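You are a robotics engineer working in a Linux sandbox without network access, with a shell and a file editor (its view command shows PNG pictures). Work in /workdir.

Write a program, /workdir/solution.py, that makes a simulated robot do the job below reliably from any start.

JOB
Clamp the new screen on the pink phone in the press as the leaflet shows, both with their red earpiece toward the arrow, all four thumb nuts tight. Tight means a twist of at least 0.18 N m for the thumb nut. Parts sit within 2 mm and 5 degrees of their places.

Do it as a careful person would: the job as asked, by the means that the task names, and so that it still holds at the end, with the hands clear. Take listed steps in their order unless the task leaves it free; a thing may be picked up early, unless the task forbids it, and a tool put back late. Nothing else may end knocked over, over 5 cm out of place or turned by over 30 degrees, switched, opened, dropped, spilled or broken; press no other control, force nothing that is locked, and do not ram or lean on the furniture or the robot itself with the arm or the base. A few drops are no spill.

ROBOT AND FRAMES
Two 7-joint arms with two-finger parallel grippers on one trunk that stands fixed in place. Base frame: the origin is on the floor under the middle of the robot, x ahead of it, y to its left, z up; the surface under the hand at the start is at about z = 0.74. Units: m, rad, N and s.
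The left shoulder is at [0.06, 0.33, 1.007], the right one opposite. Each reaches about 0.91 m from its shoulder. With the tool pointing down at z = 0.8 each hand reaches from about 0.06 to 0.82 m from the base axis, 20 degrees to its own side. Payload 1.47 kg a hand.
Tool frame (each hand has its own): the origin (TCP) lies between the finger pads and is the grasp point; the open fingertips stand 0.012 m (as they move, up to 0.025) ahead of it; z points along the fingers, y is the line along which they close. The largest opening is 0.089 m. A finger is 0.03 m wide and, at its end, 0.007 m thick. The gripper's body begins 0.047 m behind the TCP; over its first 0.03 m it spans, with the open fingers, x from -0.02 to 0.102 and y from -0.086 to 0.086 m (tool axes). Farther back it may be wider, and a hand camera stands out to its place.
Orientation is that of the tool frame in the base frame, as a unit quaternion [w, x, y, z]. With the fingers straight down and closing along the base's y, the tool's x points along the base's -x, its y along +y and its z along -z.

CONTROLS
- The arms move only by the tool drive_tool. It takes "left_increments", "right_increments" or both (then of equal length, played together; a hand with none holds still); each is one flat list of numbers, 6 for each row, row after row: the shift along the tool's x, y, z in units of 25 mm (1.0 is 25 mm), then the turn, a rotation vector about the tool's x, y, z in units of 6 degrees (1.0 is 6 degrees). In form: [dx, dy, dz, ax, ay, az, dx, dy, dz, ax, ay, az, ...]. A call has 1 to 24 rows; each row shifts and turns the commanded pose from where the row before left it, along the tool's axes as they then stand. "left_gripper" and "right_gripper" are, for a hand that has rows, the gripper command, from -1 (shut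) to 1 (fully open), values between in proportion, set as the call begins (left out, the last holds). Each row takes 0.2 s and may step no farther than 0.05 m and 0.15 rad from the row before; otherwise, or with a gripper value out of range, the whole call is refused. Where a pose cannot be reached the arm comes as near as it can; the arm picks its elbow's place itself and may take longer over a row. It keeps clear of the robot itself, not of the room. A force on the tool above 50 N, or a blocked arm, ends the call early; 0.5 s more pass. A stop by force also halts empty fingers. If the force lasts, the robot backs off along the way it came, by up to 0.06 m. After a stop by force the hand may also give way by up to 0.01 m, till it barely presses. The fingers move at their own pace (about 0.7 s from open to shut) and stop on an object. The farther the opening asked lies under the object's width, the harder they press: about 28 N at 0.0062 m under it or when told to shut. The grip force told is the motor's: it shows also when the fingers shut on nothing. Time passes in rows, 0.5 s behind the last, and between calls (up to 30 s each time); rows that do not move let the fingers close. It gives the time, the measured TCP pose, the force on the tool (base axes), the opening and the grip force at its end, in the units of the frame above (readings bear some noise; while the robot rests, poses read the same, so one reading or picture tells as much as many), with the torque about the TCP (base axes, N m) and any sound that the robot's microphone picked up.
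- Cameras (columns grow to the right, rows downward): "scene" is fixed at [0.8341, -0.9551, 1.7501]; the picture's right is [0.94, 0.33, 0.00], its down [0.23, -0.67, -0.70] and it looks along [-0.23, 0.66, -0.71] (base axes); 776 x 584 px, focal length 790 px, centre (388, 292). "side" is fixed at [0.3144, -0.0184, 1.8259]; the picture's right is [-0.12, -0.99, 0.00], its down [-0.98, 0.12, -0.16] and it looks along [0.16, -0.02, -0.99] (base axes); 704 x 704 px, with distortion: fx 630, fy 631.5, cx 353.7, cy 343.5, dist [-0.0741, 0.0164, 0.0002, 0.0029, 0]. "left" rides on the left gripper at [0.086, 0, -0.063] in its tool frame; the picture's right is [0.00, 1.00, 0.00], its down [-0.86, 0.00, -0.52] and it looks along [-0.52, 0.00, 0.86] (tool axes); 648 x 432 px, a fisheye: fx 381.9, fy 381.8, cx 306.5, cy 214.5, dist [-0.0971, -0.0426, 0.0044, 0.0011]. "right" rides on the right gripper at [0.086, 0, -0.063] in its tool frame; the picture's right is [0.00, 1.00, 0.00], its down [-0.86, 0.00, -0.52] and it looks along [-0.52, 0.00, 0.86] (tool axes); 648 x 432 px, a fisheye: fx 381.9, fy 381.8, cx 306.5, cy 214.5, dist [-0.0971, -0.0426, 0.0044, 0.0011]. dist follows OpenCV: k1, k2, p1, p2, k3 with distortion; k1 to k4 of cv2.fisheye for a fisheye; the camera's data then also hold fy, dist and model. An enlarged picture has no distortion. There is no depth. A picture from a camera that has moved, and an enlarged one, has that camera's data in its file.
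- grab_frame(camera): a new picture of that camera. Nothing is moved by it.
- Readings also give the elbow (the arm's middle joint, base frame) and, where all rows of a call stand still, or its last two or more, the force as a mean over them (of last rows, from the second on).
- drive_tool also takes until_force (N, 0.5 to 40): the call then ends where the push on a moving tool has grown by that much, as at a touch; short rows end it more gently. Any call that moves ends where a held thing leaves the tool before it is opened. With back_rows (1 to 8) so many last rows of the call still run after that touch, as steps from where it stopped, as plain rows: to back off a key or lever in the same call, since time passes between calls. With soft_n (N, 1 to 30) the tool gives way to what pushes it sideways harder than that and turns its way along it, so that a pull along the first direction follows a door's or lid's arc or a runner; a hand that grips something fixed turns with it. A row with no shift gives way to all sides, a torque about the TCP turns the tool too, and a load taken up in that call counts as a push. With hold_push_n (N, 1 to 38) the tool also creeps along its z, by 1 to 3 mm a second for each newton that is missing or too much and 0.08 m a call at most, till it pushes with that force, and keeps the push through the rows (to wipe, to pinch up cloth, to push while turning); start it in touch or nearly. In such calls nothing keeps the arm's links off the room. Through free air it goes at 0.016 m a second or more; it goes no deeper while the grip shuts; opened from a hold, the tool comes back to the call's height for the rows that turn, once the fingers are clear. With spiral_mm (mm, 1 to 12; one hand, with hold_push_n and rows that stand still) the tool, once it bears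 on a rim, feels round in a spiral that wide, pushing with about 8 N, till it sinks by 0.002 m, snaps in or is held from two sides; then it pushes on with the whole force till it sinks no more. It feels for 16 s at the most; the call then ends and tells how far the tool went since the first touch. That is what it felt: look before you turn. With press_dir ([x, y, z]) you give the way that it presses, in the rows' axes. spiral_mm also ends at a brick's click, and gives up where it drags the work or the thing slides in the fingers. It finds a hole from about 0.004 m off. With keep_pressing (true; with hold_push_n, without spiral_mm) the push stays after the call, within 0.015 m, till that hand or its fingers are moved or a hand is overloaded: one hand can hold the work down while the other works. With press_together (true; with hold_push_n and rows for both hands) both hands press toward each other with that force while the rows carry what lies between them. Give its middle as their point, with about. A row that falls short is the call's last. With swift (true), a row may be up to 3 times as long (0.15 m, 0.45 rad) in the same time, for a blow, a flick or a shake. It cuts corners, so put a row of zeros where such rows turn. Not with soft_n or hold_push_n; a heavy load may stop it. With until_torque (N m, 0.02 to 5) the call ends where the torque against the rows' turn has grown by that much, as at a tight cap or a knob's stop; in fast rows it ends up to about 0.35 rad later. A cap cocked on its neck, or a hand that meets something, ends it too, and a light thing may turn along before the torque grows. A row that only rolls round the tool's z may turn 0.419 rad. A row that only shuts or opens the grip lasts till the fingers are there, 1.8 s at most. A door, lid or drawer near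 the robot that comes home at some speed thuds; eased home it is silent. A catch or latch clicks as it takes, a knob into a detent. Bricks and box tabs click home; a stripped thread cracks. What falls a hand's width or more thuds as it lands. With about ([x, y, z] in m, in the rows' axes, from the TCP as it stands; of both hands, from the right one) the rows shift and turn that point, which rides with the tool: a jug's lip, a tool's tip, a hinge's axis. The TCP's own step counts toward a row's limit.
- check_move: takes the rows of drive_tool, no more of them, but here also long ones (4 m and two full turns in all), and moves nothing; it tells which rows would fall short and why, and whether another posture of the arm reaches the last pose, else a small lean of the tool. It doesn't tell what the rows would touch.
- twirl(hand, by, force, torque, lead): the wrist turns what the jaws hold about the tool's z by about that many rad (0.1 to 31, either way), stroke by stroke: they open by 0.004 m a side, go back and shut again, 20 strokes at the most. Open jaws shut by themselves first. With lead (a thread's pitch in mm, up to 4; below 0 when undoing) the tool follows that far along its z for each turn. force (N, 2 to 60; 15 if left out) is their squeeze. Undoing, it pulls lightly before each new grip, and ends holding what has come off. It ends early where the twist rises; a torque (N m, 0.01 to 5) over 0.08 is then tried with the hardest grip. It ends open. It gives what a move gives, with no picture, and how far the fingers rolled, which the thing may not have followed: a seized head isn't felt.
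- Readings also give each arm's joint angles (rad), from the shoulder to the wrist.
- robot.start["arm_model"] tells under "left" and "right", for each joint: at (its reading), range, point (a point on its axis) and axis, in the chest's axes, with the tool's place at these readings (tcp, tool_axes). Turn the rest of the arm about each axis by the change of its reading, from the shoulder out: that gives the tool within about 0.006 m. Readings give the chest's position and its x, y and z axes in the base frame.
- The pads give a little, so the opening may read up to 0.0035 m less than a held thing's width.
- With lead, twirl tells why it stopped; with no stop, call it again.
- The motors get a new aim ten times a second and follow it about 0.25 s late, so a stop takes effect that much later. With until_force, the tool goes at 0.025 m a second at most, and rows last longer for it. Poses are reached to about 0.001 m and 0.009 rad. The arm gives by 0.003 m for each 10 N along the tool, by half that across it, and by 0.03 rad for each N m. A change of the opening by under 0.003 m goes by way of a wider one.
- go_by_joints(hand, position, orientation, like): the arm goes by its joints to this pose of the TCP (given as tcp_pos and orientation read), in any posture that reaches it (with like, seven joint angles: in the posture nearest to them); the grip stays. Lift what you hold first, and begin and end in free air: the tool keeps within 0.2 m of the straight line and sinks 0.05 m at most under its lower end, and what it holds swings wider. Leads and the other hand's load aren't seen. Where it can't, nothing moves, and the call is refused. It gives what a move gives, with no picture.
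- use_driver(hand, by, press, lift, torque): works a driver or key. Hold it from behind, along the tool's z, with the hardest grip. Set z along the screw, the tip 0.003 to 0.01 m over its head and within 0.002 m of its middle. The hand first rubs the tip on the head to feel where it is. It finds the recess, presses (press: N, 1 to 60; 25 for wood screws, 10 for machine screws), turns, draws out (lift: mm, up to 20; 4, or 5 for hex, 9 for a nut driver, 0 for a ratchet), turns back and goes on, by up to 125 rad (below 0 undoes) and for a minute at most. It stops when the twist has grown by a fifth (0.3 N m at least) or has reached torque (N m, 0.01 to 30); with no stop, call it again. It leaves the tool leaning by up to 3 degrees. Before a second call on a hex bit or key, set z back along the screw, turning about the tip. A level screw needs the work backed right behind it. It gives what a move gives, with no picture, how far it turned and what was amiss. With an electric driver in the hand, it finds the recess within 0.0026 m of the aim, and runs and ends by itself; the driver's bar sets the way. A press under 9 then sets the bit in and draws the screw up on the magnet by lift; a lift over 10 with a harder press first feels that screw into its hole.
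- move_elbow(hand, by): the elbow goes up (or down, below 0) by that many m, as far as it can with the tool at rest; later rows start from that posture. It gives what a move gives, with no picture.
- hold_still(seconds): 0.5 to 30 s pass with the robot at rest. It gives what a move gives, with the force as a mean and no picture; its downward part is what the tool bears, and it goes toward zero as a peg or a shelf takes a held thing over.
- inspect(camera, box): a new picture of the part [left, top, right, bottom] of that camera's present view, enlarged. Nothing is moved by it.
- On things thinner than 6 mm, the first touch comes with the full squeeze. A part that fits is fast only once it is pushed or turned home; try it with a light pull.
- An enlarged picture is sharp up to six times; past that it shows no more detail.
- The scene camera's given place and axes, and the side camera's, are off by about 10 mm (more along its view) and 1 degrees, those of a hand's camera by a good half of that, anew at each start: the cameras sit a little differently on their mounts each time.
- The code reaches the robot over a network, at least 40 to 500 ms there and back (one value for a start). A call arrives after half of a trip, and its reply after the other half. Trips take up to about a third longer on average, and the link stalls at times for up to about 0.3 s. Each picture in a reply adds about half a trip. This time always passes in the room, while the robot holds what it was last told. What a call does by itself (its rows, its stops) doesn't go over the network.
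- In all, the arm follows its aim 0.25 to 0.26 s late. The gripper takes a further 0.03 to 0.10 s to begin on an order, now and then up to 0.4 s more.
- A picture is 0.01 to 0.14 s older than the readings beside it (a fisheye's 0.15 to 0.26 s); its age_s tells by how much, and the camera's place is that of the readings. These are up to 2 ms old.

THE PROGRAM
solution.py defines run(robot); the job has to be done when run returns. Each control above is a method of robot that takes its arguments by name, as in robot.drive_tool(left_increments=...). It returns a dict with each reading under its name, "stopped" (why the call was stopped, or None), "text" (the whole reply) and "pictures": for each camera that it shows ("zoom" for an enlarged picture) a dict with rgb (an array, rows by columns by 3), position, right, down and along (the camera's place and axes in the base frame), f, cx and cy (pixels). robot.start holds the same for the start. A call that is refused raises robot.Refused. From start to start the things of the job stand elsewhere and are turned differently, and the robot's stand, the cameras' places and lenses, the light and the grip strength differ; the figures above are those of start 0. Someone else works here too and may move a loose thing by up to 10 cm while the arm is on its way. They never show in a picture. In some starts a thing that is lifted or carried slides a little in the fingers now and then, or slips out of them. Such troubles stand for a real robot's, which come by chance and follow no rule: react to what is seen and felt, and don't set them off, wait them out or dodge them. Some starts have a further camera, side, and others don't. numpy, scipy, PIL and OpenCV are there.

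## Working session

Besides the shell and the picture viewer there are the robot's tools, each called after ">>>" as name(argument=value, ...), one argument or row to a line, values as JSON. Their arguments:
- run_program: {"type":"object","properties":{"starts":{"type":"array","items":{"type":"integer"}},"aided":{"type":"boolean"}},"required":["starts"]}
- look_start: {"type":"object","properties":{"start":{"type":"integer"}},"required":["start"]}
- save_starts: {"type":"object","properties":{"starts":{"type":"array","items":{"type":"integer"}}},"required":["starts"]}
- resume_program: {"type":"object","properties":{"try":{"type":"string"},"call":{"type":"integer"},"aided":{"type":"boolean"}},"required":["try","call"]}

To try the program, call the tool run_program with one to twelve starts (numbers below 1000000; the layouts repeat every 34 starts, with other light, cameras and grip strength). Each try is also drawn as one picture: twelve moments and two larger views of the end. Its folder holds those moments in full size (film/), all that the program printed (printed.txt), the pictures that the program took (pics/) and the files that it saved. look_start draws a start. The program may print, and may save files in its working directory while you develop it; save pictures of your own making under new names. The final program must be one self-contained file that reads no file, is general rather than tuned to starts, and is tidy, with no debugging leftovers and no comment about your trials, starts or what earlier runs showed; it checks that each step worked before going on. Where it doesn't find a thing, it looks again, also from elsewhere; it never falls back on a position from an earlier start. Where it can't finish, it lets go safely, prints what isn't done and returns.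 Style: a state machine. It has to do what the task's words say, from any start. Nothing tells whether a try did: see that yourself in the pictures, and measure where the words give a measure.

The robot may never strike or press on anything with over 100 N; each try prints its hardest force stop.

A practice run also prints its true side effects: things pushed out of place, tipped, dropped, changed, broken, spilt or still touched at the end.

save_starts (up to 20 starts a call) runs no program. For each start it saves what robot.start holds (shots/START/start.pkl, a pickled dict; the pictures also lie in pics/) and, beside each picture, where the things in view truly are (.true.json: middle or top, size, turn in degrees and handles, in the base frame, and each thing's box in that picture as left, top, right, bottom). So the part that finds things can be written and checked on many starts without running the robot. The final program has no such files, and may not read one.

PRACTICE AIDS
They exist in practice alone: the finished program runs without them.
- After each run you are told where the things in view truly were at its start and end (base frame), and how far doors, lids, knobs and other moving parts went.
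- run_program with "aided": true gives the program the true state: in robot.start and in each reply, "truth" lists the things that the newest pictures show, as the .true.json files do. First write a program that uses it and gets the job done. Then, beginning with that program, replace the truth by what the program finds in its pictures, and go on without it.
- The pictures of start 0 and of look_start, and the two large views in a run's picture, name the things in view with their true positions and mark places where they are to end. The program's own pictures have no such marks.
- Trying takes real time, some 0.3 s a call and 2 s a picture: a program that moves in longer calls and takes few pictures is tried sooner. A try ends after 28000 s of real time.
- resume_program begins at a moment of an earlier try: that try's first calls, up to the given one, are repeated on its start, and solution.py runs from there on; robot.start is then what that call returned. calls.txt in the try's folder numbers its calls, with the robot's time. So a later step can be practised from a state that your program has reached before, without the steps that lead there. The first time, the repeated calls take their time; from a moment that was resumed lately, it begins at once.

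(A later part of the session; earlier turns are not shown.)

View /tmp/m60.png

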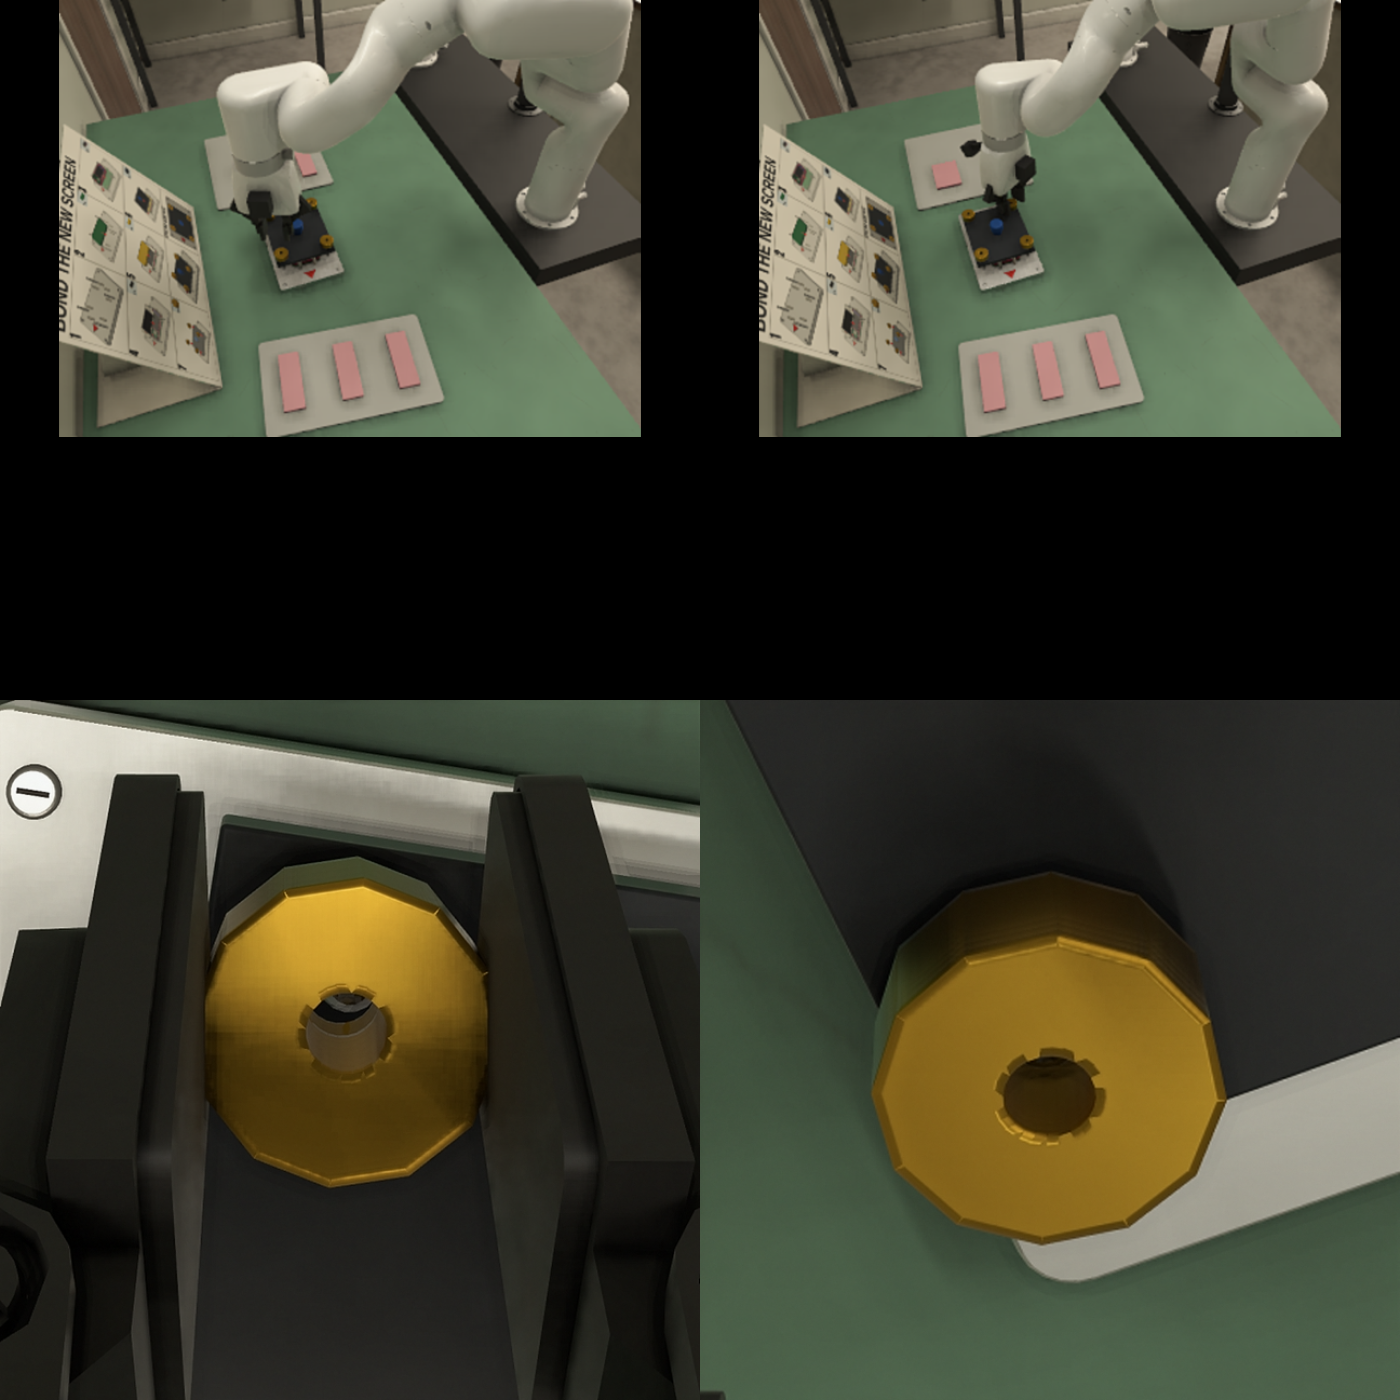

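View /tmp/ends047.png

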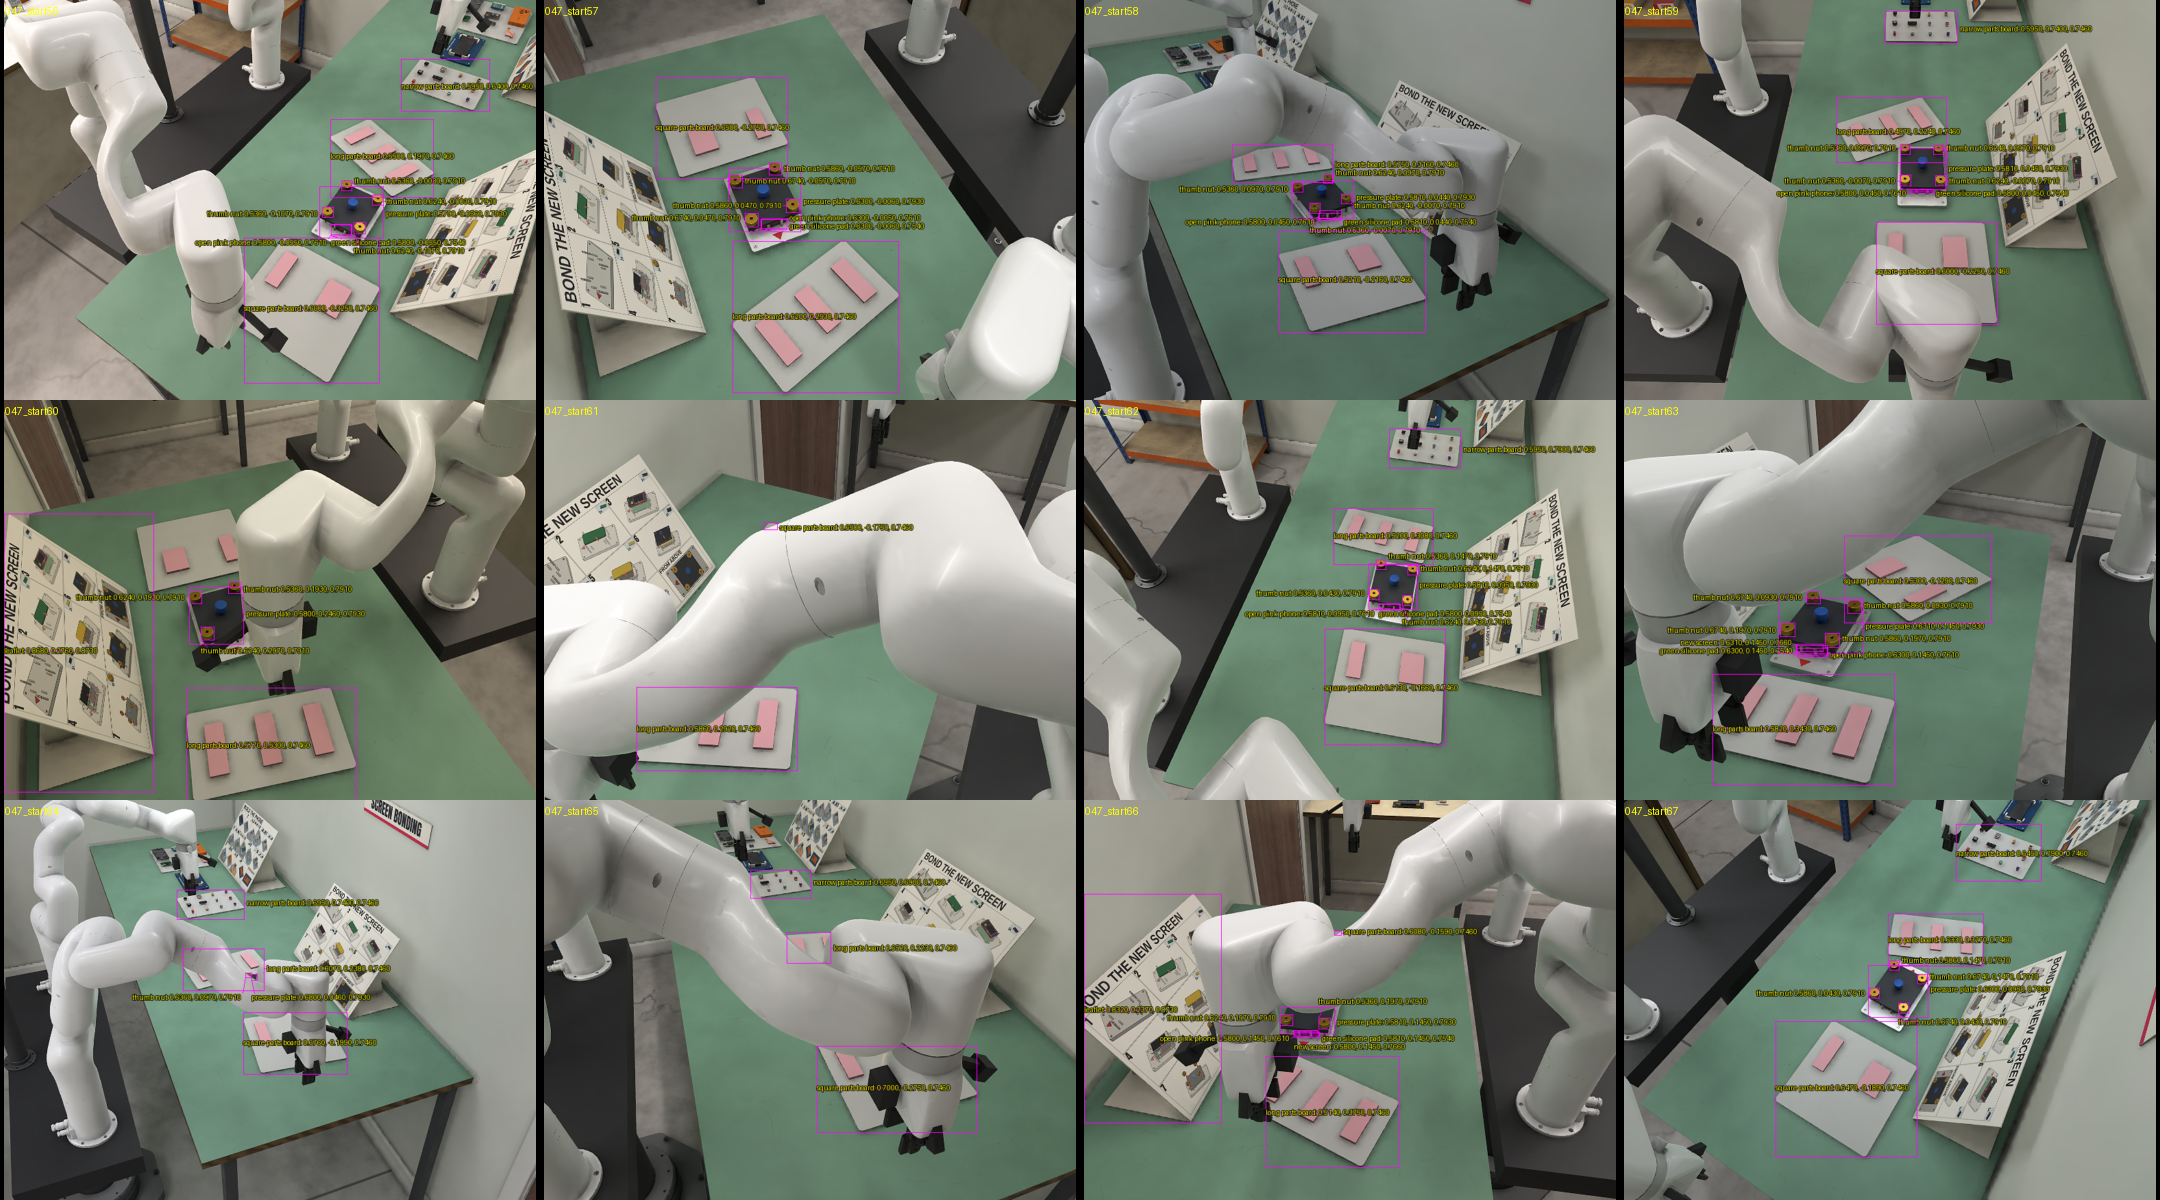

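```bash
cd /workdir; fs=""; for s in 61 64 65 66; do a=$(ls runs/047_start$s/film/09_* runs/047_start$s/film/10_*); fs="$fs $a"; done; python - $fs <<'E'
import sys
from PIL import Image, ImageDraw
fs=sys.argv[1:]
W,H=560,420
M=Image.new('RGB',(W*4,H*2))
for i,f in enumerate(fs):
    im=Image.open(f).convert('RGB'); im.thumbnail((W,H))
    ImageDraw.Draw(im).text((5,5),f[5:],fill=(255,255,0))
    M.paste(im,((i//2)*W,(i%2)*H))
M.save('/tmp/late047.png')
E
for s in 61 64 65 66; do echo == $s; cat runs/047_start$s/printed.txt; done; grep -n "cannot follow" solution.py; grep -c "#" solution.py; grep -n "open(\|pickle\|truth\|imwrite\|\.save(" solution.py
```

```text
== 61
the green silicone pad is in place
the pink phone is in place
the new screen is in place
the yellow foam pad is in place
the pressure plate is in place
the thumb nut is in place
the thumb nut is in place
the thumb nut is in place
the thumb nut is in place
thumb nut 1 holds 0.29 N m
thumb nut 2 holds 0.34 N m
thumb nut 3 holds 0.41 N m
thumb nut 4 holds 0.34 N m
the screen is clamped
== 64
the green silicone pad is in place
the pink phone is in place
the new screen is in place
the yellow foam pad is in place
the pressure plate is in place
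the thumb nut is in place
the thumb nut is in place
the thumb nut is in place
the thumb nut is in place
thumb nut 1 holds 0.28 N m
thumb nut 2 holds 0.31 N m
thumb nut 3 holds 0.31 N m
thumb nut 4 holds 0.38 N m
the screen is clamped
== 65
the green silicone pad is in place
the pink phone is in place
the new screen is in place
the yellow foam pad is in place
the pressure plate is in place
GRASP: the thumb nut has been moved
the thumb nut is in place
the thumb nut is in place
START_NUT: the nut has not caught its thread
the thumb nut is in place
the thumb nut is in place
PROVE: the left arm cannot follow its way
thumb nut 1 holds 0.33 N m
thumb nut 2 holds 0.31 N m
thumb nut 3 holds 0.31 N m
thumb nut 4 holds 0.28 N m
the screen is clamped
== 66
the green silicone pad is in place
the pink phone is in place
the new screen is in place
the yellow foam pad is in place
the pressure plate is in place
the thumb nut is in place
the thumb nut is in place
the thumb nut is in place
the thumb nut is in place
thumb nut 1 holds 0.41 N m
thumb nut 2 holds 0.29 N m
thumb nut 3 holds 0.33 N m
thumb nut 4 holds 0.31 N m
the screen is clamped
859:                raise Trouble(f'the {self.hand} arm cannot follow its way')
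58
```

View /tmp/late047.png

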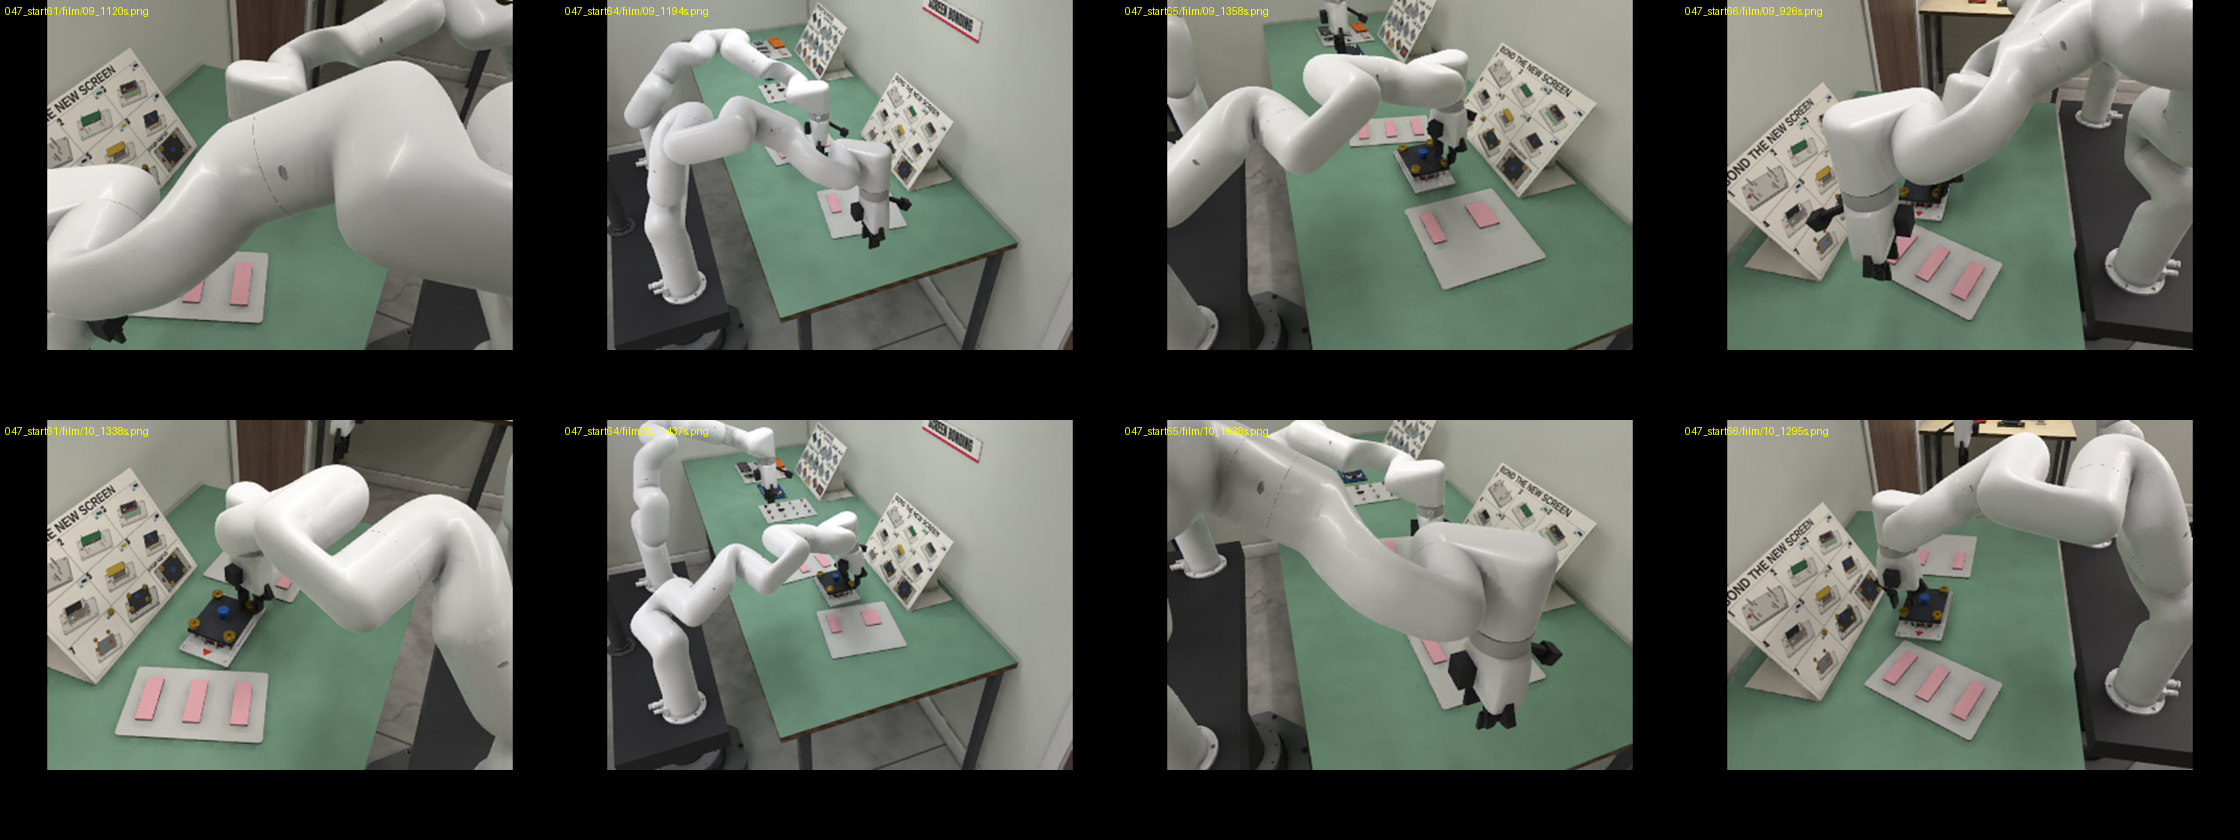

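```bash
cd /workdir; python -m py_compile solution.py && echo ok; grep -n "#" solution.py | cut -c1-170; grep -n -i "start [0-9]\|trial\|debug\|earlier run\|TODO" solution.py; grep -n "^import\|^from" solution.py; md5sum solution.py runs/047_start60/solution.py
```

```text
ok
23:# ---------------------------------------------------------------- geometry
98:# ---------------------------------------------------------------- the things of the job
101:# log(red / green) and log(blue / green) of each colour, once balanced on the bench mat
106:# Thin red and pink marks blur into paler ones; a large red mark does not.
118:    sides: tuple                                # where its sides begin and end in a picture
119:    marks: list = field(default_factory=list)   # polygon, height, colour
121:    symmetry: int = 1                           # like turns about its axis; 0 if round
122:    width: float = 58 * MM                      # between the fingers
123:    waist: float = 5 * MM                       # the height that the fingertips must reach
124:    overlap: float = 3.5 * MM                   # and how much farther they had best go
203:# The press's studs in crosswise order, its guide pins, and their tops over its underside.
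231:EARPIECE = np.array(list(product((50.8, 51.4), range(-5, 6)))) * MM     # on phone and screen
242:# ---------------------------------------------------------------- pictures
344:# ---------------------------------------------------------------- finding things
346:FLATTEST_SIGHT = 22 * DEG   # seen flatter, any upright edge smears into a patch on the bench
375:            if kernel.sum() < 150 and kernel.size > 1500:       # a small mark is easily missed
582:# ---------------------------------------------------------------- the bench as a height map
619:        self.leaflet = None     # origin in the middle of its front edge, x toward its back
620:        self.fitted = []        # kind and pose of each part that is in the press
677:        # A narrow dark strip is the shaded side of its neighbour, and no higher than that.
696:# ---------------------------------------------------------------- an arm
698:DOWN = np.diag([-1.0, 1.0, -1.0, 1.0])      # the fingers straight down, at yaw zero
699:WRIST_BACK, WRIST_ASIDE = 0.2467, 0.076     # from the TCP to the middle of the wrist
700:REACH = 0.646                               # from the shoulder to the middle of the wrist
701:WRIST_TURNS = (35 * DEG, 325 * DEG)         # the tool's yaw against the arm, clear of the stops
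704:EYE = np.array([0.086, 0.0, -0.063])        # the camera in the tool's frame
765:        self.load = None        # the kind in the fingers
766:        self.hold = None        # its pose in the tool's frame
914:# ---------------------------------------------------------------- planning
916:HOVER = 0.07            # from where a thing is measured before it is grasped
917:LAST_LOOK = 0.025       # and from where it is looked at once more
918:FINGER_ROOM = 4.5 * MM  # between each open finger and the thing
919:LOOSE_TOP = 45 * MM     # no loose thing stands higher over the bench, wherever it is moved
920:START_TURN = 0.65       # rad by which a nut is turned onto its thread before it is let go
921:LEANS = (-30 * DEG, 55 * DEG)   # of the tool close to the bench; above zero, its camera rises
922:# The tilts at which a part comes to rest, from how far off it finds each, and the work left then.
1004:            # Far studs go first, while it is still open which arm brings the next nut.
1059:        ahead += kind.width / 2 * abs(hold[2, 1])       # to its farther edge
1111:    roll = -15 * DEG * arm.hold[1, 2] * arm.holds_on_edge      # so that it sinks onto its back
1121:        side = part[:3, 2] + UP / 2     # from where it will be taken again
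1140:# ---------------------------------------------------------------- the job
1164:SNUG_TWIST, TIGHT_TWIST = 0.06, 0.28    # N m
1165:PROOF_TWIST = 0.2       # N m: the 0.18 of the job, and room for the readings' noise
1166:CONFIRMED = 0.4         # the share of a thing's edges that a view must show
1177:        self.views = []         # the wide views so far
1178:        self.failed = []        # arm and tool pose of each grasp that failed
1181:        self.kind = None        # the part in work
1182:        self.pose = None        # where it is believed to be
1183:        self.tool = None        # the pose planned for the tool
1184:        self.seat_pose = None   # where it is to go
1185:        self.tight = set()      # the studs whose nuts have proved tight
1204:    # ------------------------------------------------------------ moving
1301:    # ------------------------------------------------------------ the press
1330:    # ------------------------------------------------------------ looking
1374:            # A view tells a small thing's distance poorly, but nothing lies below the bench.
1396:            # Its distance shows poorly, so the former estimate counts unless it has slid aside.
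1402:    # ------------------------------------------------------------ states
1524:            # Leave room for the fingertips, which swing forward as they close.
7:from contextlib import suppress
8:from dataclasses import dataclass, field
9:from enum import Enum, auto
10:from itertools import chain, product
12:import cv2
13:import numpy as np
14:from numpy.linalg import inv, norm
15:from scipy.optimize import least_squares
16:from scipy.spatial.transform import Rotation
ea1aee927cae432dc548402b8b4da6b4  solution.py
ea1aee927cae432dc548402b8b4da6b4  runs/047_start60/solution.py
```

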